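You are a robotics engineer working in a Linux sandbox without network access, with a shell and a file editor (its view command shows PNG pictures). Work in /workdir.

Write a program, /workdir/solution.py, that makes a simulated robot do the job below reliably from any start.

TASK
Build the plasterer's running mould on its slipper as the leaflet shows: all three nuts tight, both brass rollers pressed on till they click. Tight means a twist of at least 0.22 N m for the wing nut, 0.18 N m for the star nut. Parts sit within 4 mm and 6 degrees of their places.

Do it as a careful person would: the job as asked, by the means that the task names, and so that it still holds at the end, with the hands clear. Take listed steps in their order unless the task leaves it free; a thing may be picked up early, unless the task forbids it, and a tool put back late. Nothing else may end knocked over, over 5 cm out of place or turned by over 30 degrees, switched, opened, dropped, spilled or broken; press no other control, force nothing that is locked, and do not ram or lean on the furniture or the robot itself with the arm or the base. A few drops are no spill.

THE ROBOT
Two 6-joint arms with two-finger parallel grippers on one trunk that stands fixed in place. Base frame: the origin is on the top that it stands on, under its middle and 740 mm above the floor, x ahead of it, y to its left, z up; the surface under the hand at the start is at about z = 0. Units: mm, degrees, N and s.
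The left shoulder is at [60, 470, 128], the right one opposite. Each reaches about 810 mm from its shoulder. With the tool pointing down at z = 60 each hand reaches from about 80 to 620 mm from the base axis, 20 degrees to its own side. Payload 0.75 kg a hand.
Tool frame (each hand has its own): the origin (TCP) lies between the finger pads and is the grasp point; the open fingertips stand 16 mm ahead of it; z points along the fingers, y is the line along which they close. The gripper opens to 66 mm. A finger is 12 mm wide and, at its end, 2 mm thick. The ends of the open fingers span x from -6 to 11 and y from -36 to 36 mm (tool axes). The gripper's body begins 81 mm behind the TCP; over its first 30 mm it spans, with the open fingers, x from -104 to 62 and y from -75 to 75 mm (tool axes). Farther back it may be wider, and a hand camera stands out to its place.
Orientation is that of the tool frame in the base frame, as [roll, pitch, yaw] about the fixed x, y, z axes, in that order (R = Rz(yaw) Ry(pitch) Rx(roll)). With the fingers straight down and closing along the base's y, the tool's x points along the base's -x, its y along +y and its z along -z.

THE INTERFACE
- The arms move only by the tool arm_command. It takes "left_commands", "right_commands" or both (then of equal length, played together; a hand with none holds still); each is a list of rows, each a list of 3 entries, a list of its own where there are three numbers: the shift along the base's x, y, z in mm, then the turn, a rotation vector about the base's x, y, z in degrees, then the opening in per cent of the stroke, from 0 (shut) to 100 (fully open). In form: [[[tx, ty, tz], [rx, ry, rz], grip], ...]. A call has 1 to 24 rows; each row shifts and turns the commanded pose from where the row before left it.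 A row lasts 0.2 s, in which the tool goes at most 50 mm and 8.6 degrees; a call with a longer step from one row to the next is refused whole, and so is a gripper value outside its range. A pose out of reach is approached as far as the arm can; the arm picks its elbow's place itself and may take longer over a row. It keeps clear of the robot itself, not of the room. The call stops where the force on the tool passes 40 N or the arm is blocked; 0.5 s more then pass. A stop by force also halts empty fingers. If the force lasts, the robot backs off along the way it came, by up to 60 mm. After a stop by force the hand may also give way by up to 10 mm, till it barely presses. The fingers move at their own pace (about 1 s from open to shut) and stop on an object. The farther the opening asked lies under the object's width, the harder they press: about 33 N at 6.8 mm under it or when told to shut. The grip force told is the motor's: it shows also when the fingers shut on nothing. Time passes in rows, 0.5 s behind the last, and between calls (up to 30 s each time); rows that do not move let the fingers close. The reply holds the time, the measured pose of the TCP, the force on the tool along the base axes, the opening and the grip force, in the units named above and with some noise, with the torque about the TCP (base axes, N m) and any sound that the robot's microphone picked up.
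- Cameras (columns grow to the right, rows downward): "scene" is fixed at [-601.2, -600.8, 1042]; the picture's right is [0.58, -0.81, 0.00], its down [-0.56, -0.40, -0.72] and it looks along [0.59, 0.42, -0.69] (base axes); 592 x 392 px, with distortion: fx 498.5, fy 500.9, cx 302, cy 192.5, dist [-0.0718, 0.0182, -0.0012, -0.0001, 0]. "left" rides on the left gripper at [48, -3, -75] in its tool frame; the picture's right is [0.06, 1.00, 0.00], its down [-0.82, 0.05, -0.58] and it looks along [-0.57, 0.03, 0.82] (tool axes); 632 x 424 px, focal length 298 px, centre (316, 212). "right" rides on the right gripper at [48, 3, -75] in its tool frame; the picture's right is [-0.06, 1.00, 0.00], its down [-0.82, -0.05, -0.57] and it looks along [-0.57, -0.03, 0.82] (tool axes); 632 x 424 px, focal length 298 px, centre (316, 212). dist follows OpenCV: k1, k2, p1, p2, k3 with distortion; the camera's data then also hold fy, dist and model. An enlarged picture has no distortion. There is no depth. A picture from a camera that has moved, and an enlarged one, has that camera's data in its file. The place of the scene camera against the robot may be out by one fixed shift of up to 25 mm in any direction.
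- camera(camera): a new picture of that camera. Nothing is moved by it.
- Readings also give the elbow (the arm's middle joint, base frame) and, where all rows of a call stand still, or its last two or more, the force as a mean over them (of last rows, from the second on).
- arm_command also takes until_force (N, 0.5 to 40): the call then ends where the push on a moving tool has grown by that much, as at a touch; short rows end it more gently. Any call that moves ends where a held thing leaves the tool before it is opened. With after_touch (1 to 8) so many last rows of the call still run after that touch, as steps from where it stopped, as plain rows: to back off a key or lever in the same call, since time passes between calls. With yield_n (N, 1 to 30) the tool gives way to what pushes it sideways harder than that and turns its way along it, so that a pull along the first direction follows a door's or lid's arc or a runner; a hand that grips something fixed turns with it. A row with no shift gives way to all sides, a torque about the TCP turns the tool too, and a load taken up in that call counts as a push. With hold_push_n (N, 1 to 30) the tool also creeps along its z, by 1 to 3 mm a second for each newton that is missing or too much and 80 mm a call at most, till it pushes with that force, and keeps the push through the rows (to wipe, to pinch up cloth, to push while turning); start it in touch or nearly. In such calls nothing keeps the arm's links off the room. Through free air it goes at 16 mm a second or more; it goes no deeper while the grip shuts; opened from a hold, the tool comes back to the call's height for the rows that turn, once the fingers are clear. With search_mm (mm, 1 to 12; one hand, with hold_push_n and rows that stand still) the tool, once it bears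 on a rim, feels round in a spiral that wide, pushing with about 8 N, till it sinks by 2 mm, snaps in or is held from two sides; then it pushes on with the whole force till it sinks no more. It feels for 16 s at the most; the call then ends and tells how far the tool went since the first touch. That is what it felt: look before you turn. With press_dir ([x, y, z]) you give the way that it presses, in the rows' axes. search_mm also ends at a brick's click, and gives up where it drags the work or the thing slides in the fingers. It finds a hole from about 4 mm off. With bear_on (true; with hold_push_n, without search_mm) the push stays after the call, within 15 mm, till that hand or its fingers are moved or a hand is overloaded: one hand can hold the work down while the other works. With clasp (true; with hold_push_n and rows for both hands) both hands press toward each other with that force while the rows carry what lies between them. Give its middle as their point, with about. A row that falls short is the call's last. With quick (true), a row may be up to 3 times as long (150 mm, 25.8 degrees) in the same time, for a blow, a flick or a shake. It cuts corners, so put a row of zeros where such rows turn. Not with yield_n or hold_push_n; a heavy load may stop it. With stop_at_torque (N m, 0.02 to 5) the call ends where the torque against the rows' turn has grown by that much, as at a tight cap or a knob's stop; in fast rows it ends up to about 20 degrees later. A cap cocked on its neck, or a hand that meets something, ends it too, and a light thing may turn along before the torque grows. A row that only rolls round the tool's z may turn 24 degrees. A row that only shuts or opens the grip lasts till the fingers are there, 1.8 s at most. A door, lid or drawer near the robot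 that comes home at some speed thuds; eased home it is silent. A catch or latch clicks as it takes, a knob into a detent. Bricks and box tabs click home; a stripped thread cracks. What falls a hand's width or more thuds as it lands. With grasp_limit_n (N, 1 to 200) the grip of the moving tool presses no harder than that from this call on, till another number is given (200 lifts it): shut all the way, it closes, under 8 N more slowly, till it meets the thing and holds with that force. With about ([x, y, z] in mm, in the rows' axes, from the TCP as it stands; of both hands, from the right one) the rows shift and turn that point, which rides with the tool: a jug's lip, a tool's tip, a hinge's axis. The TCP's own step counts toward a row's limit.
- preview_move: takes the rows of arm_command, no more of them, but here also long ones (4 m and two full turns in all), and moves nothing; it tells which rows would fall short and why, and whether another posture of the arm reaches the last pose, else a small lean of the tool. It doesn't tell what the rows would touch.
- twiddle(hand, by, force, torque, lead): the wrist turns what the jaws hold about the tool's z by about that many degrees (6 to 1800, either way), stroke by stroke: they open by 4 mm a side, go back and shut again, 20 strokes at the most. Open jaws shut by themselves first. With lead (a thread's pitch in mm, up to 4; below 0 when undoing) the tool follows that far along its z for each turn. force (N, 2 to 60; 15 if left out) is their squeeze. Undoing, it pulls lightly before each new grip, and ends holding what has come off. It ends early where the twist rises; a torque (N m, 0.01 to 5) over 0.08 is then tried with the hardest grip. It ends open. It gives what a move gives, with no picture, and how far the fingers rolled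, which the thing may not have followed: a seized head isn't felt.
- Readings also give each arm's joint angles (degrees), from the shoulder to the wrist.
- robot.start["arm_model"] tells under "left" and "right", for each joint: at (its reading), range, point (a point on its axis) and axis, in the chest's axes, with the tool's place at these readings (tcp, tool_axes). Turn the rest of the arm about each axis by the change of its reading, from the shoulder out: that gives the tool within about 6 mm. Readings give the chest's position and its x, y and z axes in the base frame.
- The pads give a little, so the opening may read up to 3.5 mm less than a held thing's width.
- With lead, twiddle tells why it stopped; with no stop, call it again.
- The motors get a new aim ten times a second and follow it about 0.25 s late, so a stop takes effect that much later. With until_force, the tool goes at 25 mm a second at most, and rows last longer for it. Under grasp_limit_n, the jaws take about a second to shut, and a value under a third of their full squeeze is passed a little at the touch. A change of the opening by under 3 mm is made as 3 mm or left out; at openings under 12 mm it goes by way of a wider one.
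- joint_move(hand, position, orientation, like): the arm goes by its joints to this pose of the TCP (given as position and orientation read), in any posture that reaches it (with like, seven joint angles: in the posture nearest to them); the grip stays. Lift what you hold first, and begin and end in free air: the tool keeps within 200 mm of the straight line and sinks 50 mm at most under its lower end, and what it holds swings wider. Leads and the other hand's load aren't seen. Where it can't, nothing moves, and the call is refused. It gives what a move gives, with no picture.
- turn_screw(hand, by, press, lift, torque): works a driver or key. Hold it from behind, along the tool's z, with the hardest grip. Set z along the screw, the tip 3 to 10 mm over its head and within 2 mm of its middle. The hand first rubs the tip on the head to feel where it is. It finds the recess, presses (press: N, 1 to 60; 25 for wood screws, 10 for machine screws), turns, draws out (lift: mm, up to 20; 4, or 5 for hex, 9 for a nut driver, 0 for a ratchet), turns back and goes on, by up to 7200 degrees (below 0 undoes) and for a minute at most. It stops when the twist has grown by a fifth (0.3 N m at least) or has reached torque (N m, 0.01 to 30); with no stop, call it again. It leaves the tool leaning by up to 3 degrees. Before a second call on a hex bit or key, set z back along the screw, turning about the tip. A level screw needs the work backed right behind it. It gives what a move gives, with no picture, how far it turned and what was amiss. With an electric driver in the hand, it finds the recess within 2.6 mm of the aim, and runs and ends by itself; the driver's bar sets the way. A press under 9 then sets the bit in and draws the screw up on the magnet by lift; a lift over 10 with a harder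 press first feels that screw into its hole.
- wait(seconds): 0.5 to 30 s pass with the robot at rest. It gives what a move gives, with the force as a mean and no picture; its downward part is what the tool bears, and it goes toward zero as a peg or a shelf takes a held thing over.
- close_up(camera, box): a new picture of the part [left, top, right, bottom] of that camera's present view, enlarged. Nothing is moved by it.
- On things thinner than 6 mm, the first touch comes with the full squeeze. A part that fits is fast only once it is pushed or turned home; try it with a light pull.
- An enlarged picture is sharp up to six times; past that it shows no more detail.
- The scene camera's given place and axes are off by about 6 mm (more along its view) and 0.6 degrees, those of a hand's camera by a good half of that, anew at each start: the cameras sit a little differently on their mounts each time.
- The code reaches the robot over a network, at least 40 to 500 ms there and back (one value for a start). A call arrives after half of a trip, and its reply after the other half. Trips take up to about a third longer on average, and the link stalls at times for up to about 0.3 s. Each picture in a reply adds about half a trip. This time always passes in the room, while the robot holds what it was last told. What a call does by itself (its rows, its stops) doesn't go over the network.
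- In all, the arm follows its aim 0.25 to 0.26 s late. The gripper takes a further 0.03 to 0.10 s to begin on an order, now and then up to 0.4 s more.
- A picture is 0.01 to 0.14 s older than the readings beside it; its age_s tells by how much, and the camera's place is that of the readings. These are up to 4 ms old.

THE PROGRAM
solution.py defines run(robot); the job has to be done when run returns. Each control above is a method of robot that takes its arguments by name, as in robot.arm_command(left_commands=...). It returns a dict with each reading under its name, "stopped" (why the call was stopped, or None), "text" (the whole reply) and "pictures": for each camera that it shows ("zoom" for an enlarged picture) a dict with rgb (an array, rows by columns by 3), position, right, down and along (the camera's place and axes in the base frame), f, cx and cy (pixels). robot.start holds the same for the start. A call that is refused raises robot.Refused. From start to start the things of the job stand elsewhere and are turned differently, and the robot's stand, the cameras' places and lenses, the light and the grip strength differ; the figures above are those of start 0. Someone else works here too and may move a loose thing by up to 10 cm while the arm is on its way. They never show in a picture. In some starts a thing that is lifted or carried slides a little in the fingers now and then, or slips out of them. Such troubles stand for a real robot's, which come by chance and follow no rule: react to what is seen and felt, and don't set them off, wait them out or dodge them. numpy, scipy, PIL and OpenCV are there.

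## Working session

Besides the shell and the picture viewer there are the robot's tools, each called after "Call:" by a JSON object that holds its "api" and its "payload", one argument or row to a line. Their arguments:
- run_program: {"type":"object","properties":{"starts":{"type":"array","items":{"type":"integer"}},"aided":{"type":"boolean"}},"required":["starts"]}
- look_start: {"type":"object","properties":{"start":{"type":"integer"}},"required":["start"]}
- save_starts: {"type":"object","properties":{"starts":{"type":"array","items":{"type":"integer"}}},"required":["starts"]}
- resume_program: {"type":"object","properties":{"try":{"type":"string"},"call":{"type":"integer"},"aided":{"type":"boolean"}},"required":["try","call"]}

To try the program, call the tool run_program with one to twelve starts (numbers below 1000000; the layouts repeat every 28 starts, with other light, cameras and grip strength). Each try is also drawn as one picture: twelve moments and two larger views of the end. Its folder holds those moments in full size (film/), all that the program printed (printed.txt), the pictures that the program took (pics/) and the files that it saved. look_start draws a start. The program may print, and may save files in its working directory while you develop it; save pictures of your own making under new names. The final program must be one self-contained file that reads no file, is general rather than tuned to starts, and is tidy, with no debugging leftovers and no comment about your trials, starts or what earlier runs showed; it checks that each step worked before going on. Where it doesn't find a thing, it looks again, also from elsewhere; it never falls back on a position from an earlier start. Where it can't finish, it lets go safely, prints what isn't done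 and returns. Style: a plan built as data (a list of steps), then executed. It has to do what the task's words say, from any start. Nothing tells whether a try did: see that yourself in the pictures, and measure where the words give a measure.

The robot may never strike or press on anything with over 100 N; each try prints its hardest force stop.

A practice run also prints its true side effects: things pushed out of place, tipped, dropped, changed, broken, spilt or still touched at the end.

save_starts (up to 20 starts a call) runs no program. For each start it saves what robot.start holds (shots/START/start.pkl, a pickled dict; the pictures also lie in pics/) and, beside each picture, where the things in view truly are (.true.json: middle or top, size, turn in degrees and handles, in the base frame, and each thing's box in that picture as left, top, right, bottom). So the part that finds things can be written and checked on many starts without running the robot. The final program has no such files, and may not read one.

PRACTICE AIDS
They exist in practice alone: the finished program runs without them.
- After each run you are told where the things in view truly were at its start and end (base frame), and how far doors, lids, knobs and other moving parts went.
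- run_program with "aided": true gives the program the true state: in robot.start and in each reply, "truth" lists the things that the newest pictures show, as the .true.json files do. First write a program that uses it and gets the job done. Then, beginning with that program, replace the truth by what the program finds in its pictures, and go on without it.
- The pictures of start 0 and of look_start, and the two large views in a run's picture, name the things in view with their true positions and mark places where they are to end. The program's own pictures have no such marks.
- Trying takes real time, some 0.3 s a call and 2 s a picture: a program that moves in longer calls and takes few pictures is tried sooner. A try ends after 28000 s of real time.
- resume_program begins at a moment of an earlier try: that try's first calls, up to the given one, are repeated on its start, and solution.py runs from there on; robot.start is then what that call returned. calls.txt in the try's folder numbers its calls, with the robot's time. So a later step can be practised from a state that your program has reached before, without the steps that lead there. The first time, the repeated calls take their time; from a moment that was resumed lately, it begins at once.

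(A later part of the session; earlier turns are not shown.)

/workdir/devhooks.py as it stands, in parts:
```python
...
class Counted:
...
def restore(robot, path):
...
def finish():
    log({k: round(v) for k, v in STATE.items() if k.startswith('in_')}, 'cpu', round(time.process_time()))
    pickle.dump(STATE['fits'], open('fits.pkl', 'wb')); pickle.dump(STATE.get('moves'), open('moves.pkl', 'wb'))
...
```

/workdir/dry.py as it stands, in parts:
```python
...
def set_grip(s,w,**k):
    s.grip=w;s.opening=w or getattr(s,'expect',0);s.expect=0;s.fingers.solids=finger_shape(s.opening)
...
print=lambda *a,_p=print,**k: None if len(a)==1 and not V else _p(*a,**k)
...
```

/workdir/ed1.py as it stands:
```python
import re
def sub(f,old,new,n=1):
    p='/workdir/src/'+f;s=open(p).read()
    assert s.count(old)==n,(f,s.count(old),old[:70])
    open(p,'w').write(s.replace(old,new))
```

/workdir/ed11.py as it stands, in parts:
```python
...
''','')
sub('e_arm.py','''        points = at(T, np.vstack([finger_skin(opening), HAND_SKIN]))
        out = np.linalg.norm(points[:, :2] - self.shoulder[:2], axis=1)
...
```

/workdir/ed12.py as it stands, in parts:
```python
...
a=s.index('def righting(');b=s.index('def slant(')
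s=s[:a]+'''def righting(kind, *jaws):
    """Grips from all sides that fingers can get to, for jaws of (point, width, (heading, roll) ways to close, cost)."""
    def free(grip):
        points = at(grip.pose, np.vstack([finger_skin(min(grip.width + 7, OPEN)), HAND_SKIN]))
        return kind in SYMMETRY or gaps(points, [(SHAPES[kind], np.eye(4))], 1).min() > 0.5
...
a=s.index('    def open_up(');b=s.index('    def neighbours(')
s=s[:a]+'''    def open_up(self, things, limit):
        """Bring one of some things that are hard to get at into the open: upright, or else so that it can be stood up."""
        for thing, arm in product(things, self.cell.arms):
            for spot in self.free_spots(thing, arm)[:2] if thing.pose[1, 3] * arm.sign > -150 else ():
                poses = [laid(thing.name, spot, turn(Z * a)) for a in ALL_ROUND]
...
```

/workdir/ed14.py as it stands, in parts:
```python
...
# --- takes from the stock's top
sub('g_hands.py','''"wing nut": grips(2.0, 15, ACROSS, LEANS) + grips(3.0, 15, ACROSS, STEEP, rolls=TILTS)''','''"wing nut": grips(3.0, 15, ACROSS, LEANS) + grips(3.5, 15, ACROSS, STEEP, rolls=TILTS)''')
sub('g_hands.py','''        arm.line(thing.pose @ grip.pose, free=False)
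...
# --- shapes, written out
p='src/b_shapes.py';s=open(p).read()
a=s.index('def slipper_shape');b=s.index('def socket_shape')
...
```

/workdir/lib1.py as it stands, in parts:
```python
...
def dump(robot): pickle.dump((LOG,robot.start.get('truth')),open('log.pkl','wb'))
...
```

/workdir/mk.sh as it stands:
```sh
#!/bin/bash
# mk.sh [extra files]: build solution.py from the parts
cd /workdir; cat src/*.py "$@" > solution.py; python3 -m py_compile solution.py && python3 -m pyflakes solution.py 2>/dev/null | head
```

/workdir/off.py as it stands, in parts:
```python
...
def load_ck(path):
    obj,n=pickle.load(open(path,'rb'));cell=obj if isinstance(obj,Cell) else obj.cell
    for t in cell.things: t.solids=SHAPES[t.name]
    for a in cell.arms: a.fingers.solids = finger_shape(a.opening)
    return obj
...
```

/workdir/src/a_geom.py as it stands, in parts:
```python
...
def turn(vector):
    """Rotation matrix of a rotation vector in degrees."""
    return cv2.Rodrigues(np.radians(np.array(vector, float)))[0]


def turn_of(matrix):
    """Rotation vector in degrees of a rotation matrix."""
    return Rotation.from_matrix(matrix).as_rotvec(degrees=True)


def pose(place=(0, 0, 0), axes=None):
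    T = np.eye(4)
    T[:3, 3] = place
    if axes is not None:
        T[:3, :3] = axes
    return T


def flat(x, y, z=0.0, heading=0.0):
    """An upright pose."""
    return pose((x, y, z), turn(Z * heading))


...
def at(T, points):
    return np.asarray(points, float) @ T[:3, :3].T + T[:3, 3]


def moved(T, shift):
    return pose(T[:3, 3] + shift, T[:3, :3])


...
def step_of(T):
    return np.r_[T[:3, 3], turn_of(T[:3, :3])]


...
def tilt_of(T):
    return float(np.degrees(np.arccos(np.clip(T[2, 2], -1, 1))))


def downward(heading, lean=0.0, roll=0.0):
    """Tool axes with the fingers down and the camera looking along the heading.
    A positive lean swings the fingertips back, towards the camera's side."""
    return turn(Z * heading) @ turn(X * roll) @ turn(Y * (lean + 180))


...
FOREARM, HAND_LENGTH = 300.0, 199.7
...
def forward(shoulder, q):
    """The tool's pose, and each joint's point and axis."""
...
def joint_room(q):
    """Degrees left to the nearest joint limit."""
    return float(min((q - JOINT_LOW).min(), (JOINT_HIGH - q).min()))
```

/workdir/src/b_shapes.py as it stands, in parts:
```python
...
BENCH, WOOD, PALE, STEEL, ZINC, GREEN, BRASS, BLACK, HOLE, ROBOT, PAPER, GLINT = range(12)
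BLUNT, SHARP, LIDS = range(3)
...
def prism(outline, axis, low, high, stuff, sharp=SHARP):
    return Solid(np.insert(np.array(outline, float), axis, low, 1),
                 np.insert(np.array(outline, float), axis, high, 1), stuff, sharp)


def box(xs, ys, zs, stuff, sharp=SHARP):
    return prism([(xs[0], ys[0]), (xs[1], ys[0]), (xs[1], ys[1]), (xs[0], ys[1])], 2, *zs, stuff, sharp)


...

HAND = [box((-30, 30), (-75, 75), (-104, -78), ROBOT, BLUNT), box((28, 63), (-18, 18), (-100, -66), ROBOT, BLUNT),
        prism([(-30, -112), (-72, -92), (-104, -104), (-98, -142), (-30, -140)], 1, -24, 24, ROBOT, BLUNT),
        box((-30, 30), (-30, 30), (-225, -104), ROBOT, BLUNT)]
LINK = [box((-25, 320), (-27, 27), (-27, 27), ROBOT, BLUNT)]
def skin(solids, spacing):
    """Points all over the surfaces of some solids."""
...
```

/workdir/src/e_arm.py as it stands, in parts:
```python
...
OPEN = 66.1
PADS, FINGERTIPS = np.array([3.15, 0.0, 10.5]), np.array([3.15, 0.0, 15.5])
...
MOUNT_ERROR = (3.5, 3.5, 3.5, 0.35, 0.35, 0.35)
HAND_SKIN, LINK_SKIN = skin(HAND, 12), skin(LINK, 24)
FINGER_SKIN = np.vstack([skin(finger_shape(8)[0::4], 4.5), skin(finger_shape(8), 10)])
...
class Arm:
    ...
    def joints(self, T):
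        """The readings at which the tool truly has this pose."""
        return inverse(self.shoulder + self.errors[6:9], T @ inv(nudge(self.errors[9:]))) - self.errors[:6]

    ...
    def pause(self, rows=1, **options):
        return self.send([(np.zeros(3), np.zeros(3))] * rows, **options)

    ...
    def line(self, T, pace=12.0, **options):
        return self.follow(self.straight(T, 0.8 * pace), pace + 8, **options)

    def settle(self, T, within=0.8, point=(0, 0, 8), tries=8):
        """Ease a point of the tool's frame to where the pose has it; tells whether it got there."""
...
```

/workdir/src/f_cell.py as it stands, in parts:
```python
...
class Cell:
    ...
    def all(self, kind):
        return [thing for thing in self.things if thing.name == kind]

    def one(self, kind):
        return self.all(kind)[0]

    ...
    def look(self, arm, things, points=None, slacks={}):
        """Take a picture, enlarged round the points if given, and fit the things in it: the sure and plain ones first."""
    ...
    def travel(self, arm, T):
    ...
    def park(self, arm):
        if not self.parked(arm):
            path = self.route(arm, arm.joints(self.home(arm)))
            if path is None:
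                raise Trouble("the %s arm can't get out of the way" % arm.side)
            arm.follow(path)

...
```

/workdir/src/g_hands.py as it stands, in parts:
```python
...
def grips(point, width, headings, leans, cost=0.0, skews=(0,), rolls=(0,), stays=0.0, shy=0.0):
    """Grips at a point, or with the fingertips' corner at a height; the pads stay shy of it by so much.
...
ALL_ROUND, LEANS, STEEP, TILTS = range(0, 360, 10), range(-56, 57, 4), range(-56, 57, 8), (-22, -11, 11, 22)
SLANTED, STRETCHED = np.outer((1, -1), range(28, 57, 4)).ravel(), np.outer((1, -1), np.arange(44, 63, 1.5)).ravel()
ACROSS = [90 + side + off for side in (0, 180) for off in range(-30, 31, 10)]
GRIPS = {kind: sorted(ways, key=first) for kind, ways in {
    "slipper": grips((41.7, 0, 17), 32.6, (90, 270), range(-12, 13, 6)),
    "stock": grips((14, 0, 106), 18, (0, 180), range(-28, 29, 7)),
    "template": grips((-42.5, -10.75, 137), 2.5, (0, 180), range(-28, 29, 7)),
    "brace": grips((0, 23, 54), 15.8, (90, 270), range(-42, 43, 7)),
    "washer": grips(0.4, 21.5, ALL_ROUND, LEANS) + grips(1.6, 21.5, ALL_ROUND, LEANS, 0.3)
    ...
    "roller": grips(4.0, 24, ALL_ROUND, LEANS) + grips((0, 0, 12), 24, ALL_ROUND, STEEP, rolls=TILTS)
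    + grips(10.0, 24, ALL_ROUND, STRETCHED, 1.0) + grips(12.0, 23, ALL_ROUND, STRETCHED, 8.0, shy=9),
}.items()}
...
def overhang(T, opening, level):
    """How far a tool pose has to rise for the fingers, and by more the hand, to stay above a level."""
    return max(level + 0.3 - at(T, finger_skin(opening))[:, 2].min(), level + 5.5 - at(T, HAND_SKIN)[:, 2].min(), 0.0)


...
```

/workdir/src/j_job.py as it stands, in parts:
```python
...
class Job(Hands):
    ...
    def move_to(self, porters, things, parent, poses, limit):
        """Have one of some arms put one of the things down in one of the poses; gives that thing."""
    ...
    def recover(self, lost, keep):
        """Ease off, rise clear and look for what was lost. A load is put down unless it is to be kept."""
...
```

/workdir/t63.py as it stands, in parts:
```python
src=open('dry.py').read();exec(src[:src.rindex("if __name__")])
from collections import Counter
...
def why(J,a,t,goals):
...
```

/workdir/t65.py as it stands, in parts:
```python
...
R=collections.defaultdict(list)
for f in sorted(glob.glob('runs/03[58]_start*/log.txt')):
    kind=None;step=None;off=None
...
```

```bash
cd /workdir && cat > t67.py <<'EOF'
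src=open('t63.py').read();exec(src[:src.rindex("if __name__")])
for ck in ('runs/038_start18/ck_0601.pkl',):
    J=load_ck(ck);c=J.cell;c.robot=Rb;a=c.left;OUT=[]
    print('errors',a.errors.round(1))
    for t in c.all('roller'): why(J,a,t,[flat(280,260,0,h) for h in ALL_ROUND])
E=[]
for f in sorted(glob.glob('runs/03[58]_start*/')):
    cks=sorted(glob.glob(f+'ck_*.pkl'));J=load_ck(cks[-1]);E.append(np.r_[J.cell.left.errors[:9]])
E=np.array(E);print(E.mean(0),E.std(0));print(E[:,0].round(1))
EOF
python3 t67.py 2>&1 | cut -c1-250; ls runs/038_start18/pics | head -5; ls runs/038_start18/film
```

```text
errors [-1.7  0.6 -0.2  5.  -1.  -1.3 -0.5 -0.8  0.1 -0.2 -0.6  0.4  0.1 -0.  -0.1]
roller [114. 235.  -0.] {'crowd template': 218, 'crowd template,hanger': 703, 'reach': 2847, 'crowd slipper,stock,template,brace,brace,washer,washer,wing nut,wing nut,star nut,roller,tray,socket,hanger,leaflet': 23, 'crowd slipper': 37, 'crowd templa
     3.3 0.0 0.3 1.0 0.0 1.0 lean 4 roll -0 [-73.0, -7.0, 142.0, -10.0, 44.0, 75.0]
     3.3 0.1 0.2 0.9 0.0 1.0 lean 12 roll 0 [-71.0, 1.0, 133.0, -10.0, 58.0, -15.0]
     3.3 0.1 0.3 1.0 0.0 1.0 lean 8 roll 0 [-72.0, -1.0, 135.0, -8.0, 54.0, -17.0]
roller [-35.  76.  -0.] {'reach': 4991, 'overhang': 71, 'crowd ': 9} 5
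     16.1 10.6 2.1 1.1 0.0 1.4 lean 56 roll -0 [-76.0, 20.0, 126.0, -83.0, 57.0, 141.0]
     16.4 10.7 1.5 1.4 0.0 1.8 lean 57 roll -0 [-75.0, 20.0, 126.0, -84.0, 58.0, 142.0]
     18.8 10.8 1.3 2.6 0.0 3.0 lean 59 roll -0 [-75.0, 21.0, 127.0, -86.0, 60.0, 144.0]
[ 0.04  0.12 -0.13  0.1  -0.15  0.64 -1.88  0.32 -0.03] [0.86 0.3  0.3  2.56 1.21 1.98 2.86 1.52 0.68]
000_left.json
000_left.png
000_right.json
000_right.png
000_scene.json
00_0s.png
01_69s.png
02_106s.png
03_175s.png
04_292s.png
05_446s.png
06_615s.png
07_847s.png
08_1050s.png
09_1311s.png
10_1530s.png
11_1830s.png
```

```bash
cd /workdir && cat > exp10.py <<'EOF'
def run(robot):
    robot=Counted(robot);t0=time.time()
    J=restore(robot,'/workdir/runs/038_start18/ck_0038.pkl');c=J.cell;a=c.left
    try:
        c.park(c.right);a.set_grip(30)
        for lean,roll in ((58,0),(64,0),(70,0),(76,0),(68,25),(68,-25),(-60,0)):
            best=None
            for h in range(0,360,5):
                T=pose((15,120,0),downward(h,lean)@turn(Z*roll))@pose(-FINGERTIPS)
                if T[0,2]<-0.5 and abs(T[1,2]/T[0,2]-0.24)<0.15 and joint_room(a.joints(moved(T,Z*30)))>1: best=T
            if best is None: print('none',lean,roll);continue
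            z0=max(5-at(best,HAND_SKIN)[:,2].min(),14)
            c.travel(a,moved(best,Z*(z0+25)));a.pause();c.look(a,[c.one('slipper')]+c.all('roller'))
            a.settle(moved(best,Z*(z0+5)),1.0)
            f0=None
            for z in np.arange(z0+2,4,-3):
                r=a.line(moved(best,Z*z),6,free=False);f=r['left_force'][2];f0=f if f0 is None else f0
                P=a.pose;hs=at(P,[FINGERTIPS,(63,0,-66),(56,0,-69),(62,0,-81),(62,0,-111),(30,0,-81),(-104,0,-104)])[:,2]
                print(lean,roll,'z %.0f'%z,hs.round(1),'lean %.1f'%tilt_of(P@pose(axes=turn(X*180))),'F %.1f'%f,'short' if a.short else '')
                if hs[0]-z>7 or f-f0>12 or a.short: break
            a.line(moved(a.pose,Z*45))
    except Exception: print(traceback.format_exc()[-700:])
    finish()
EOF
./mk.sh devhooks.py exp10.py; cat > t68.py <<'EOF'
src=open('dry.py').read();exec(src[:src.rindex("if __name__")])
J=load_ck('runs/038_start18/ck_0038.pkl');a=J.cell.left
for lean,roll in ((58,0),(64,0),(70,0),(76,0),(68,25),(68,-25),(-60,0)):
    for h in range(0,360,5):
        T=pose((15,120,0),downward(h,lean)@turn(Z*roll))@pose(-FINGERTIPS)
        if T[0,2]<-0.5 and abs(T[1,2]/T[0,2]-0.24)<0.15: print(lean,roll,h,a.joints(moved(T,Z*30)).round(),T[:3,0].round(2))
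EOF
python3 t68.py | head -30
```

```text
58 0 10 [-65.  22. 122. -65.  73. -36.] [-0.52 -0.09  0.85]
58 0 15 [-65.  20. 125. -69.  70. -36.] [-0.51 -0.14  0.85]
58 0 20 [-64.  18. 129. -73.  67. -35.] [-0.5  -0.18  0.85]
64 0 10 [-63.  25. 121. -68.  77. -32.] [-0.43 -0.08  0.9 ]
64 0 15 [-63.  24. 125. -72.  74. -31.] [-0.42 -0.11  0.9 ]
64 0 20 [-62.  22. 129. -77.  71. -30.] [-0.41 -0.15  0.9 ]
70 0 10 [-62.  29. 120. -71.  82. -28.] [-0.34 -0.06  0.94]
70 0 15 [-61.  27. 124. -75.  79. -27.] [-0.33 -0.09  0.94]
70 0 20 [-61.  26. 128. -79.  76. -25.] [-0.32 -0.12  0.94]
76 0 10 [-61.  33. 119. -73.  86. -25.] [-0.24 -0.04  0.97]
76 0 15 [-60.  32. 123. -77.  84. -23.] [-0.23 -0.06  0.97]
76 0 20 [-60.  30. 127. -82.  81. -21.] [-0.23 -0.08  0.97]
68 25 10 [-63.  28. 120. -70.  80.  -4.] [-0.41  0.36  0.84]
68 25 15 [-62.  26. 124. -74.  77.  -3.] [-0.44  0.32  0.84]
68 25 20 [-61.  25. 128. -79.  75.  -2.] [-0.46  0.28  0.84]
68 -25 10 [-62.  28. 121. -70.  80. -54.] [-0.26 -0.48  0.84]
68 -25 15 [-62.  26. 125. -74.  77. -53.] [-0.22 -0.5   0.84]
68 -25 20 [-61.  24. 129. -79.  75. -51.] [-0.17 -0.51  0.84]
-60 0 190 [-65.  22. 122. -67.  74. 145.] [ 0.49  0.09 -0.87]
-60 0 195 [-64.  20. 126. -71.  71. 145.] [ 0.48  0.13 -0.87]
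-60 0 200 [-64.  18. 129. -75.  68. 146.] [ 0.47  0.17 -0.87]
```

```bash
cd /workdir && sed -i 's/((58,0),(64,0),(70,0),(76,0),(68,25),(68,-25),(-60,0))/((-58,0),(-64,0),(-70,0),(-76,0),(-68,22),(-68,-22),(58,0))/' exp10.py && ./mk.sh devhooks.py exp10.py
```

```text
(no output)
```

Call:
{"api": "resume_program", "payload": {
  "try": "038_start18",
  "call": 38
}}

```text
start 18: the program ran to its end; ended at 191 s after 70 calls; force stops 1, the hardest at 41 N; side effects: rm stock is still touched; picture: runs/040_start18/film.png
truly, at the start (base frame, mm): mould slipper middle [204.0, -21.0, 27.0], turned -119.0 degrees; mould stock middle [215.0, 195.0, 83.0], turned -90.0 degrees; zinc template middle [161.0, 314.0, 89.0], turned -90.0 degrees; mould brace middle [158.0, -298.0, 48.0], turned -94.0 degrees; thick washer middle [27.0, -273.0, 11.0], turned -99.0 degrees; mould brace middle [331.0, -287.0, 48.0], turned -108.0 degrees; thick washer middle [11.0, -323.0, 15.0], turned -85.0 degrees; wing nut middle [78.0, -275.0, 20.0], turned -85.0 degrees; guide roller middle [-36.0, 74.0, 9.0], turned -73.0 degrees; wing nut middle [58.0, -337.0, 20.0], turned -108.0 degrees; guide roller middle [111.0, 233.0, 9.0], turned -60.0 degrees; star nut middle [29.0, 249.0, 15.0], turned -58.0 degrees; masking tape roll middle [510.0, 450.0, 18.0], turned -90.0 degrees; leaflet middle [468.0, 62.0, 133.0], turned -94.0 degrees
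truly, at the end (base frame, mm): mould slipper middle [204.0, -21.0, 27.0], turned -119.0 degrees; mould stock middle [209.0, 224.0, 87.0], turned -92.0 degrees; zinc template middle [161.0, 314.0, 89.0], turned -90.0 degrees; mould brace middle [158.0, -298.0, 48.0], turned -94.0 degrees; thick washer middle [27.0, -273.0, 11.0], turned -99.0 degrees; mould brace middle [331.0, -287.0, 48.0], turned -108.0 degrees; thick washer middle [11.0, -323.0, 15.0], turned -85.0 degrees; wing nut middle [78.0, -275.0, 20.0], turned -85.0 degrees; guide roller middle [-36.0, 74.0, 9.0], turned -73.0 degrees; wing nut middle [58.0, -337.0, 20.0], turned -108.0 degrees; guide roller middle [111.0, 233.0, 9.0], turned -60.0 degrees; star nut middle [29.0, 249.0, 15.0], turned -58.0 degrees; leaflet middle [468.0, 62.0, 133.0], turned -94.0 degrees
  12.4  27.9 158.3] lean 63.9 F 8.7 
-64 0 z 4 [ 10.3  -8.2  -0.6  -0.8  12.3  28.  158.7] lean 64.3 F 19.0 
-70 0 z 35 [ 35.9   7.7  15.3  13.8  24.   43.8 177.6] lean 69.9 F 2.2 
-70 0 z 32 [ 33.    4.9  12.5  11.   21.3  41.  174.8] lean 69.9 F 1.7 
-70 0 z 29 [ 29.8   1.2   8.8   7.3  17.5  37.4 171.2] lean 70.1 F 1.6 
-70 0 z 26 [ 27.   -1.3   6.3   4.8  15.1  34.9 168.6] lean 69.9 F 1.5 
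-70 0 z 23 [ 23.8  -4.2   3.4   1.9  12.3  31.9 165.6] lean 69.8 F 1.7 
-70 0 z 20 [ 22.2  -6.4   1.2  -0.3   9.9  29.8 163.6] lean 70.1 F 8.5 
-70 0 z 17 [ 22.7  -6.3   1.3  -0.3   9.8  29.8 163.8] lean 70.4 F 19.5 
-76 0 z 45 [ 45.7   7.2  14.7  11.8  19.   42.9 178.5] lean 76.1 F 1.7 
-76 0 z 42 [ 43.5   5.1  12.7   9.8  17.   40.8 176.4] lean 76.0 F 2.6 
-76 0 z 39 [ 40.8   2.7  10.3   7.4  14.7  38.4 174. ] lean 75.8 F 3.1 
-76 0 z 36 [ 38.1   0.    7.6   4.7  12.   35.7 171.3] lean 75.9 F 3.8 
-76 0 z 33 [ 34.3  -4.    3.5   0.6   7.9  31.6 167.2] lean 76.0 F 2.2 
-76 0 z 30 [ 33.   -5.    2.5  -0.3   7.   30.7 166.2] lean 75.8 F 8.2 
-76 0 z 27 [ 33.2  -5.1   2.5  -0.4   6.8  30.6 166.2] lean 76.0 F 14.7 
none -68 22
-68 -22 z 34 [ 34.3  13.8  20.9  20.3  31.7  47.7 171.3] lean 67.8 F 1.2 
-68 -22 z 31 [ 29.9   8.9  16.   15.4  26.6  42.8 166.4] lean 68.1 F 0.9 
-68 -22 z 28 [ 27.5   6.2  13.4  12.6  23.8  40.1 163.7] lean 68.3 F 1.5 
-68 -22 z 25 [ 23.7   2.9  10.    9.4  20.6  36.7 160.1] lean 68.1 F 1.9 
-68 -22 z 22 [ 21.3   0.2   7.3   6.6  17.8  34.2 158. ] lean 68.1 F 1.6 
-68 -22 z 19 [ 19.   -1.7   5.4   4.8  16.   32.2 155.8] lean 67.9 F 1.3 
-68 -22 z 16 [ 15.4  -5.5   1.6   1.   12.2  28.4 152.1] lean 68.0 F 2.5 
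-68 -22 z 13 [ 15.4  -5.6   1.5   0.9  12.   28.3 151.8] lean 68.1 F 11.7 
-68 -22 z 10 [ 15.   -5.5   1.5   0.9  12.   28.  150.2] lean 68.2 F 18.8 
^^^^^^^^^^
  File "solution.py", line 903, in settle
    self.line(T)
    ~~~~~~~~~^^^
  File "solution.py", line 894, in line
    return self.follow(self.straight(T, 0.8 * pace), pace + 8, **options)
           ~~~~~~~~~~~^^^^^^^^^^^^^^^^^^^^^^^^^^^^^^^^^^^^^^^^^^^^^^^^^^^
  File "solution.py", line 2456, in follow
    r = _follow(self, path, pace, free, **o)
  File "solution.py", line 865, in follow
    reply = self.send([(B[:3, 3] - A[:3, 3], turn_of(B[:3, :3] @ A[:3, :3].T)) for A, B in zip(poses, poses[1:])], **options)
  File "solution.py", line 824, in send
    raise Trouble("the %s hand met something" % self.side, *self.cell.at_hand(self))
devmod.Trouble: the left hand met something
```

```bash
cd /workdir && head -22 runs/040_start18/printed.txt | cut -c1-120
```

```text
-58 0 z 16 [ 16.8   9.6  17.1  18.4  34.4  45.5 171.1] lean 57.8 F 1.4 
-58 0 z 13 [ 13.4   6.   13.5  14.8  30.7  41.9 167.7] lean 57.9 F 1.9 
-58 0 z 10 [ 10.8   3.3  10.8  12.1  28.   39.2 165. ] lean 58.0 F 1.7 
-58 0 z 7 [  7.9   0.5   8.    9.3  25.3  36.4 162.2] lean 57.9 F 1.2 
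-64 0 z 25 [ 25.3   7.5  15.1  15.   28.2  43.7 174.1] lean 63.8 F 2.1 
-64 0 z 22 [ 23.    4.9  12.5  12.4  25.5  41.1 171.7] lean 64.0 F 1.8 
-64 0 z 19 [ 20.7   2.6  10.2  10.1  23.2  38.8 169.4] lean 64.0 F 1.1 
-64 0 z 16 [ 17.5  -0.7   6.9   6.8  19.9  35.5 166.1] lean 64.1 F 1.2 
-64 0 z 13 [ 15.1  -2.6   5.    4.9  18.2  33.6 164. ] lean 63.8 F 1.7 
-64 0 z 10 [ 12.3  -5.9   1.7   1.6  14.7  30.3 160.9] lean 64.1 F 2.0 
-64 0 z 7 [  9.5  -8.4  -0.8  -0.9  12.4  27.9 158.3] lean 63.9 F 8.7 
-64 0 z 4 [ 10.3  -8.2  -0.6  -0.8  12.3  28.  158.7] lean 64.3 F 19.0 
-70 0 z 35 [ 35.9   7.7  15.3  13.8  24.   43.8 177.6] lean 69.9 F 2.2 
-70 0 z 32 [ 33.    4.9  12.5  11.   21.3  41.  174.8] lean 69.9 F 1.7 
-70 0 z 29 [ 29.8   1.2   8.8   7.3  17.5  37.4 171.2] lean 70.1 F 1.6 
-70 0 z 26 [ 27.   -1.3   6.3   4.8  15.1  34.9 168.6] lean 69.9 F 1.5 
-70 0 z 23 [ 23.8  -4.2   3.4   1.9  12.3  31.9 165.6] lean 69.8 F 1.7 
-70 0 z 20 [ 22.2  -6.4   1.2  -0.3   9.9  29.8 163.6] lean 70.1 F 8.5 
-70 0 z 17 [ 22.7  -6.3   1.3  -0.3   9.8  29.8 163.8] lean 70.4 F 19.5 
-76 0 z 45 [ 45.7   7.2  14.7  11.8  19.   42.9 178.5] lean 76.1 F 1.7 
-76 0 z 42 [ 43.5   5.1  12.7   9.8  17.   40.8 176.4] lean 76.0 F 2.6 
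-76 0 z 39 [ 40.8   2.7  10.3   7.4  14.7  38.4 174. ] lean 75.8 F 3.1 
```

```bash
cd /workdir && cat > ed15.py <<'EOF'
from ed1 import sub
sub('b_shapes.py','''HAND = [box((-30, 30), (-75, 75), (-104, -78), ROBOT, BLUNT), box((28, 63), (-18, 18), (-100, -66), ROBOT, BLUNT),
''','''# The gripper's body, the camera, the bracket opposite to that, and the wrist.
HAND = [box((-30, 30), (-75, 75), (-104, -78), ROBOT, BLUNT),
        prism([(28, -66), (48, -66), (62.5, -81), (62.5, -104), (28, -104)], 1, -18, 18, ROBOT, BLUNT),
''')
sub('e_arm.py','''HAND_SKIN, LINK_SKIN = skin(HAND, 12), skin(LINK, 24)''','''HAND_SKIN, LINK_SKIN = np.vstack([skin(HAND, 12)] + [solid.corners for solid in HAND[1:3]]), skin(LINK, 24)''')
sub('g_hands.py','np.arange(44, 63, 1.5)','np.arange(44, 67, 1.5)')
sub('g_hands.py','''    + grips(10.0, 24, ALL_ROUND, STRETCHED, 1.0) + grips(12.0, 23, ALL_ROUND, STRETCHED, 8.0, shy=9),''',
'''    + grips(9.0, 24, ALL_ROUND, STRETCHED, 1.0) + [grip for height, cost, shy in ((10.0, 3.0, 5), (11.0, 6.0, 8), (11.0, 10.0, 11))
                                                   for grip in grips(height, 23, ALL_ROUND, STRETCHED, cost, shy=shy)],''')
sub('g_hands.py','level + 5.5 - at(T, HAND_SKIN)','level + 3.5 - at(T, HAND_SKIN)')
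EOF
python3 ed15.py && cat > t67.py <<'EOF'
src=open('t63.py').read();exec(src[:src.rindex("if __name__")])
J=load_ck('runs/038_start18/ck_0601.pkl');c=J.cell;c.robot=Rb;a=c.left;OUT=[]
t=c.all('roller')[1];print(t.pose[:3,3])
for e in (-1.7,-0.8,0,0.8,1.3,1.7):
    a.errors[0]=e;print('J1 error',e);why(J,a,t,[flat(280,260,0,h) for h in ALL_ROUND])
EOF
python3 t67.py 2>&1 | cut -c1-150 | awk '/^     /{if(++n>1) next} /^J1/{n=0} {print}'
cat > exp10.py <<'EOF'
def run(robot):
    robot=Counted(robot);t0=time.time()
    J=restore(robot,'/workdir/runs/038_start18/ck_0038.pkl');c=J.cell;a=c.left
    t=min(c.all('roller'),key=lambda t:t.pose[1,3])
    for shy,h,spot in ((11,11.,(-25,105)),(8,11.,(-15,125)),(11,11.,(-25,105)),(13,11.,(-15,125))):
        try:
            GRIPS['roller']=sorted(grips(h,23,ALL_ROUND,(-62,-63.5),shy=shy),key=first);J.memo={}
            r=J.move_to([a],[t],None,[flat(*spot,0,k) for k in ALL_ROUND],np.inf)
            print(shy,r is not None,step_of(t.pose))
        except Trouble as e:
            print(shy,'trouble',e);J.recover(e.lost,lambda h:False)
    finish()
EOF
./mk.sh devhooks.py exp10.py
```

```text
J1 error -1.7
roller [-35.  76.  -0.] {'reach': 7506, 'overhang': 210, 'crowd ': 52, 'crowd slipper': 2} 42
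     11.1 4.0 2.1 2.0 0.0 2.0 lean 60 roll -0 [-76.0, 23.0, 126.0, -88.0, 60.0, 146.0]
J1 error -0.8
roller [-35.  76.  -0.] {'reach': 7608, 'overhang': 149, 'crowd ': 28} 27
     12.2 6.0 2.2 1.3 0.0 1.7 lean 60 roll -0 [-76.0, 22.0, 126.0, -88.0, 61.0, 146.0]
J1 error 0
roller [-35.  76.  -0.] {'reach': 7673, 'overhang': 109, 'crowd ': 12} 18
     15.7 9.0 3.1 1.1 0.0 1.5 lean 60 roll -0 [-76.0, 22.0, 127.0, -87.0, 61.0, 146.0]
J1 error 0.8
roller [-35.  76.  -0.] {'reach': 7739, 'overhang': 61, 'crowd ': 3} 9
     18.4 9.1 2.5 3.4 0.0 2.3 lean 62 roll -0 [-76.0, 26.0, 119.0, -78.0, 68.0, 144.0]
J1 error 1.3
roller [-35.  76.  -0.] {'reach': 7770, 'overhang': 38} 4
     21.7 13.1 2.6 2.6 0.0 2.3 lean 62 roll -0 [-76.0, 26.0, 119.0, -78.0, 69.0, 144.0]
J1 error 1.7
roller [-35.  76.  -0.] {'reach': 7787, 'overhang': 24} 1
     25.3 13.3 2.5 4.3 0.0 4.2 lean 63 roll -0 [-76.0, 27.0, 119.0, -78.0, 70.0, 145.0]
```

Call:
{"api": "resume_program", "payload": {
  "try": "038_start18",
  "call": 38
}}

```text
start 18: the program ran to its end; ended at 169 s after 59 calls; force stops 0; side effects: none; picture: runs/041_start18/film.png
truly, at the start (base frame, mm): mould slipper middle [204.0, -21.0, 27.0], turned -119.0 degrees; mould stock middle [215.0, 195.0, 83.0], turned -90.0 degrees; zinc template middle [161.0, 314.0, 89.0], turned -90.0 degrees; mould brace middle [158.0, -298.0, 48.0], turned -94.0 degrees; thick washer middle [27.0, -273.0, 11.0], turned -99.0 degrees; mould brace middle [331.0, -287.0, 48.0], turned -108.0 degrees; thick washer middle [11.0, -323.0, 15.0], turned -85.0 degrees; wing nut middle [78.0, -275.0, 20.0], turned -85.0 degrees; guide roller middle [-36.0, 74.0, 9.0], turned -73.0 degrees; wing nut middle [58.0, -337.0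, 20.0], turned -108.0 degrees; guide roller middle [111.0, 233.0, 9.0], turned -60.0 degrees; star nut middle [29.0, 249.0, 15.0], turned -58.0 degrees; masking tape roll middle [510.0, 450.0, 18.0], turned -90.0 degrees; leaflet middle [468.0, 62.0, 133.0], turned -94.0 degrees
truly, at the end (base frame, mm): mould slipper middle [204.0, -21.0, 27.0], turned -119.0 degrees; mould stock middle [215.0, 195.0, 83.0], turned -90.0 degrees; mould brace middle [158.0, -298.0, 48.0], turned -94.0 degrees; thick washer middle [27.0, -273.0, 11.0], turned -99.0 degrees; mould brace middle [331.0, -287.0, 48.0], turned -108.0 degrees; thick washer middle [11.0, -323.0, 15.0], turned -85.0 degrees; wing nut middle [78.0, -275.0, 20.0], turned -85.0 degrees; guide roller middle [-36.0, 74.0, 9.0], turned -73.0 degrees; wing nut middle [58.0, -337.0, 20.0], turned -108.0 degrees; guide roller middle [111.0, 233.0, 9.0], turned -60.0 degrees; star nut middle [29.0, 249.0, 15.0], turned -58.0 degrees
11 trouble the fingers don't get round the roller
8 trouble the fingers don't get round the roller
11 trouble the fingers don't get round the roller
13 trouble the fingers don't get round the roller
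```

```bash
cd /workdir && sed 's/array//g; s/  */ /g; s/\[ /[/g' runs/041_start18/log.txt | cut -c1-220 | head -40; ls runs/041_start18/ov; cat runs/041_start18/calls.txt | tail -25 | tr '\n' ';'
```

```text
[38 0s] shift left roller [-25. 105. 0.] cost 11.32166169159544 [6.43 -17.66 25.47 -107.03 74.95 64.31] 27.0
[43 118s] fit 43 left roller q 0.81 n 106 step [0.5 -0.02 1.67 0.12 -0.04 -0.06] sd [2.44 2.34 1.4 0.28 0.41 0.68]
[44 118s] fit 44 left roller q 0.80 n 205 step [0.3 -0.8 0.27 0.09 0.02 -0.07] sd [0.83 2. 0.84 0.26 0.24 0.67]
[46 120s] arm_command {} stopped: None left hand out of reach, approached as far as the arm can: row 1 (row 1: the arm would meet the robot's body; short by 10.0 mm and 1.0 degrees)
[47 120s] fit 47 left roller q 0.82 n 203 step [0.19 -0.54 0.18 0.08 0.03 -0.03] sd [0.75 1.95 0.78 0.25 0.22 0.65]
[48 122s] arm_command {} stopped: None left hand out of reach, approached as far as the arm can: row 1 (row 1: the arm would meet the robot's body; short by 15.0 mm and 1.0 degrees)
[49 123s] arm_command {} stopped: None left hand out of reach, approached as far as the arm can: row 1 (row 1: the arm would meet the robot's body; short by 15.0 mm and 1.0 degrees)
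[50 124s] arm_command {} stopped: None left hand out of reach, approached as far as the arm can: row 1 (row 1: the arm would meet the robot's body; short by 15.0 mm and 1.0 degrees)
[51 124s] arm_command {} stopped: None left hand out of reach, approached as far as the arm can: row 1 (row 1: the arm would meet the robot's body; short by 13.0 mm and 1.0 degrees)
[51 124s] off [17.52 -1.67 9. -0.13 -0.22 -0.36] True
[53 127s] shift left roller [-15. 125. 0.] cost 14.51226649491404 [5.4 -14.84 25.47 -107.03 74.95 64.31] 27.565773764740392
[57 131s] fit 57 left roller q 0.84 n 111 step [-0.07 -0.12 0.24 0.05 0.01 -0.03] sd [0.91 1.93 0.96 0.25 0.22 0.65]
[58 131s] fit 58 left roller q 0.81 n 210 step [0.21 -0.44 0.16 0.08 0.05 -0.06] sd [0.74 1.87 0.83 0.24 0.21 0.65]
[61 135s] arm_command {} stopped: None left hand out of reach, approached as far as the arm can: row 1 (row 1: the arm would meet the robot's body; short by 7.0 mm and 0.0 degrees)
[62 135s] fit 62 left roller q 0.81 n 205 step [0.28 -0.53 0.24 0.06 0.04 -0.02] sd [0.72 1.83 0.77 0.23 0.19 0.64]
[63 136s] arm_command {} stopped: None left hand out of reach, approached as far as the arm can: row 1 (row 1: the arm would meet the robot's body; short by 15.0 mm and 1.0 degrees)
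[64 137s] arm_command {} stopped: None left hand out of reach, approached as far as the arm can: row 1 (row 1: the arm would meet the robot's body; short by 13.0 mm and 1.0 degrees)
[65 138s] arm_command {} stopped: None left hand out of reach, approached as far as the arm can: row 1 (row 1: the arm would meet the robot's body; short by 14.0 mm and 1.0 degrees)
[66 139s] arm_command {} stopped: None left hand out of reach, approached as far as the arm can: row 1 (row 1: the arm would meet the robot's body; short by 12.0 mm and 1.0 degrees)
[66 139s] off [17.42 -0.62 9.46 -0.01 -0.35 -0.42] True
[68 142s] shift left roller [-25. 105. 0.] cost 17.41464323345236 [6.43 -17.66 25.47 -107.03 74.95 64.31] 27.0
[72 145s] fit 72 left roller q 0.82 n 107 step [0.28 0.02 0.16 0.04 0.01 -0.03] sd [0.91 1.92 0.95 0.24 0.21 0.63]
[73 145s] fit 73 left roller q 0.81 n 207 step [0.23 -0.47 0.07 0.06 0.02 -0.04] sd [0.75 1.87 0.8 0.23 0.2 0.63]
[76 149s] arm_command {} stopped: None left hand out of reach, approached as far as the arm can: row 1 (row 1: the arm would meet the robot's body; short by 8.0 mm and 0.0 degrees)
[77 149s] fit 77 left roller q 0.81 n 202 step [-0.09 -0.41 0.22 0.05 0.01 -0.02] sd [0.73 1.86 0.75 0.22 0.18 0.62]
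[78 150s] arm_command {} stopped: None left hand out of reach, approached as far as the arm can: row 1 (row 1: the arm would meet the robot's body; short by 11.0 mm and 1.0 degrees)
[79 151s] arm_command {} stopped: None left hand out of reach, approached as far as the arm can: row 1 (row 1: the arm would meet the robot's body; short by 14.0 mm and 1.0 degrees)
[80 152s] arm_command {} stopped: None left hand out of reach, approached as far as the arm can: row 1 (row 1: the arm would meet the robot's body; short by 15.0 mm and 1.0 degrees)
[81 153s] arm_command {} stopped: None left hand out of reach, approached as far as the arm can: row 1 (row 1: the arm would meet the robot's body; short by 11.0 mm and 1.0 degrees)
[81 153s] off [18.09 -0.42 9.83 0.28 -0.03 -0.05] True
[83 156s] shift left roller [-15. 125. 0.] cost 19.016806212615116 [7.11 -19.54 25.47 -107.03 74.95 64.31] 31.0
[87 160s] fit 87 left roller q 0.81 n 108 step [0.07 0.05 0.13 0.04 0. -0.02] sd [0.89 1.9 0.93 0.23 0.2 0.62]
[88 160s] fit 88 left roller q 0.81 n 207 step [0.15 -0.37 0.01 0.05 0.01 -0.03] sd [0.73 1.87 0.78 0.22 0.19 0.62]
[90 162s] arm_command {} stopped: None left hand out of reach, approached as far as the arm can: row 1 (row 1: the arm would meet the robot's body; short by 8.0 mm and 0.0 degrees)
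[91 162s] fit 91 left roller q 0.80 n 204 step [0.23 0.01 0.15 0.03 -0.01 -0.02] sd [0.74 1.86 0.74 0.22 0.18 0.61]
[92 164s] arm_command {} stopped: None left hand out of reach, approached as far as the arm can: row 1 (row 1: the arm would meet the robot's body; short by 15.0 mm and 1.0 degrees)
[93 165s] arm_command {} stopped: None left hand out of reach, approached as far as the arm can: row 1 (row 1: the arm would meet the robot's body; short by 16.0 mm and 1.0 degrees)
[94 166s] arm_command {} stopped: None left hand out of reach, approached as far as the arm can: row 1 (row 1: the arm would meet the robot's body; short by 16.0 mm and 1.0 degrees)
[95 166s] arm_command {} stopped: None left hand out of reach, approached as far as the arm can: row 1 (row 1: the arm would meet the robot's body; short by 12.0 mm and 1.0 degrees)
[95 166s] off [18.02 0.91 9.51 -0.25 0.22 0.33] True
0043_left.jpg
0044_left.jpg
0047_left.jpg
0057_left.jpg
0058_left.jpg
0062_left.jpg
0072_left.jpg
0073_left.jpg
0077_left.jpg
0087_left.jpg
0088_left.jpg
0091_left.jpg
73 146.0 s close_up;74 147.1 s arm_command;75 148.0 s arm_command;76 148.9 s arm_command;77 149.1 s close_up;78 150.2 s arm_command;79 151.1 s arm_command;80 152.0 s arm_command;81 152.9 s arm_command;82 153.8 s arm_command;83 155.9 s arm_command;84 156.9 s arm_command;85 158.8 s arm_command;86 159.7 s arm_command;87 159.8 s camera;88 160.3 s close_up;89 161.4 s arm_command;90 162.3 s arm_command;91 162.5 s close_up;92 163.7 s arm_command;93 164.6 s arm_command;94 165.5 s arm_command;95 166.4 s arm_command;96 167.3 s arm_command;97 169.4 s arm_command;
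```

```bash
cd /workdir && cat > exp10.py <<'EOF'
import re
def run(robot):
    robot=Counted(robot);t0=time.time()
    J=restore(robot,'/workdir/runs/038_start18/ck_0038.pkl');c=J.cell;a=c.left;out=[];r=np.random.default_rng(0)
    c.park(c.right);c.travel(a,pose((150,230,260),downward(190,-30)))
    d=turn(Z*-75)@X;n=turn(Z*-165)@X
    for op in (27,40):
        a.set_grip(op)
        for k in range(90 if op==27 else 40):
            lean=r.uniform(25,66)*(-1 if r.random()<.7 else 1);delta=r.uniform(-35,35);z=r.uniform(8,30) if k%3 else r.uniform(30,150)
            axes=downward(15+delta+180*(lean<0),lean);back=r.uniform(0,12)
            def T(s):
                w=a.shoulder*(1,1,0)+turn(Z*(back-75))@X*s;return pose(w+axes[:,2]*(1,1,0)*HAND_LENGTH+Z*z,axes)
            poses=[forward(a.shoulder,a.aim)[0],moved(T(260),Z*150),T(260),T(520)]
            rows=[[[float(v) for v in B[:3,3]-A[:3,3]],[float(v) for v in turn_of(B[:3,:3]@A[:3,:3].T)],100*op/OPEN] for A,B in zip(poses,poses[1:])]
            try: text=robot.r.preview_move(left_commands=rows)['text']
            except robot.Refused as e: text='refused %s'%e
            out.append(dict(op=a.opening,lean=lean,delta=delta,z=z,A=poses[2],B=poses[3],text=text))
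    pickle.dump(out,open('trunk.pkl','wb'));print(len(out),time.time()-t0);[print(o['text'][:200]) for o in out[:4]]
EOF
./mk.sh devhooks.py exp10.py
```

```text
(no output)
```

Call:
{"api": "resume_program", "payload": {
  "try": "038_start18",
  "call": 38
}}

```text
start 18: the program ran to its end; ended at 139 s after 133 calls; force stops 0; side effects: none; picture: runs/042_start18/film.png
truly, at the start (base frame, mm): mould slipper middle [204.0, -21.0, 27.0], turned -119.0 degrees; mould stock middle [215.0, 195.0, 83.0], turned -90.0 degrees; zinc template middle [161.0, 314.0, 89.0], turned -90.0 degrees; mould brace middle [158.0, -298.0, 48.0], turned -94.0 degrees; thick washer middle [27.0, -273.0, 11.0], turned -99.0 degrees; mould brace middle [331.0, -287.0, 48.0], turned -108.0 degrees; thick washer middle [11.0, -323.0, 15.0], turned -85.0 degrees; wing nut middle [78.0, -275.0, 20.0], turned -85.0 degrees; guide roller middle [-36.0, 74.0, 9.0], turned -73.0 degrees; wing nut middle [58.0, -337.0, 20.0], turned -108.0 degrees; guide roller middle [111.0, 233.0, 9.0], turned -60.0 degrees; star nut middle [29.0, 249.0, 15.0], turned -58.0 degrees; masking tape roll middle [510.0, 450.0, 18.0], turned -90.0 degrees; leaflet middle [468.0, 62.0, 133.0], turned -94.0 degrees
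truly, at the end (base frame, mm): mould slipper middle [204.0, -21.0, 27.0], turned -119.0 degrees; mould stock middle [215.0, 195.0, 83.0], turned -90.0 degrees; zinc template middle [161.0, 314.0, 89.0], turned -90.0 degrees; mould brace middle [158.0, -298.0, 48.0], turned -94.0 degrees; thick washer middle [27.0, -273.0, 11.0], turned -99.0 degrees; mould brace middle [331.0, -287.0, 48.0], turned -108.0 degrees; thick washer middle [11.0, -323.0, 15.0], turned -85.0 degrees; wing nut middle [78.0, -275.0, 20.0], turned -85.0 degrees; guide roller middle [-36.0, 74.0, 9.0], turned -73.0 degrees; wing nut middle [58.0, -337.0, 20.0], turned -108.0 degrees; guide roller middle [111.0, 233.0, 9.0], turned -60.0 degrees; star nut middle [29.0, 249.0, 15.0], turned -58.0 degrees; leaflet middle [468.0, 62.0, 133.0], turned -94.0 degrees
130 55.72945022583008
every row is in reach
every row is in reach
every row is in reach
left hand would fall short: row 1, 2, 3 (row 1: joint 6 at its end (1 is at the shoulder); short by 72.0 mm and 109.0 degrees; another posture of the arm reaches the last pose)
```

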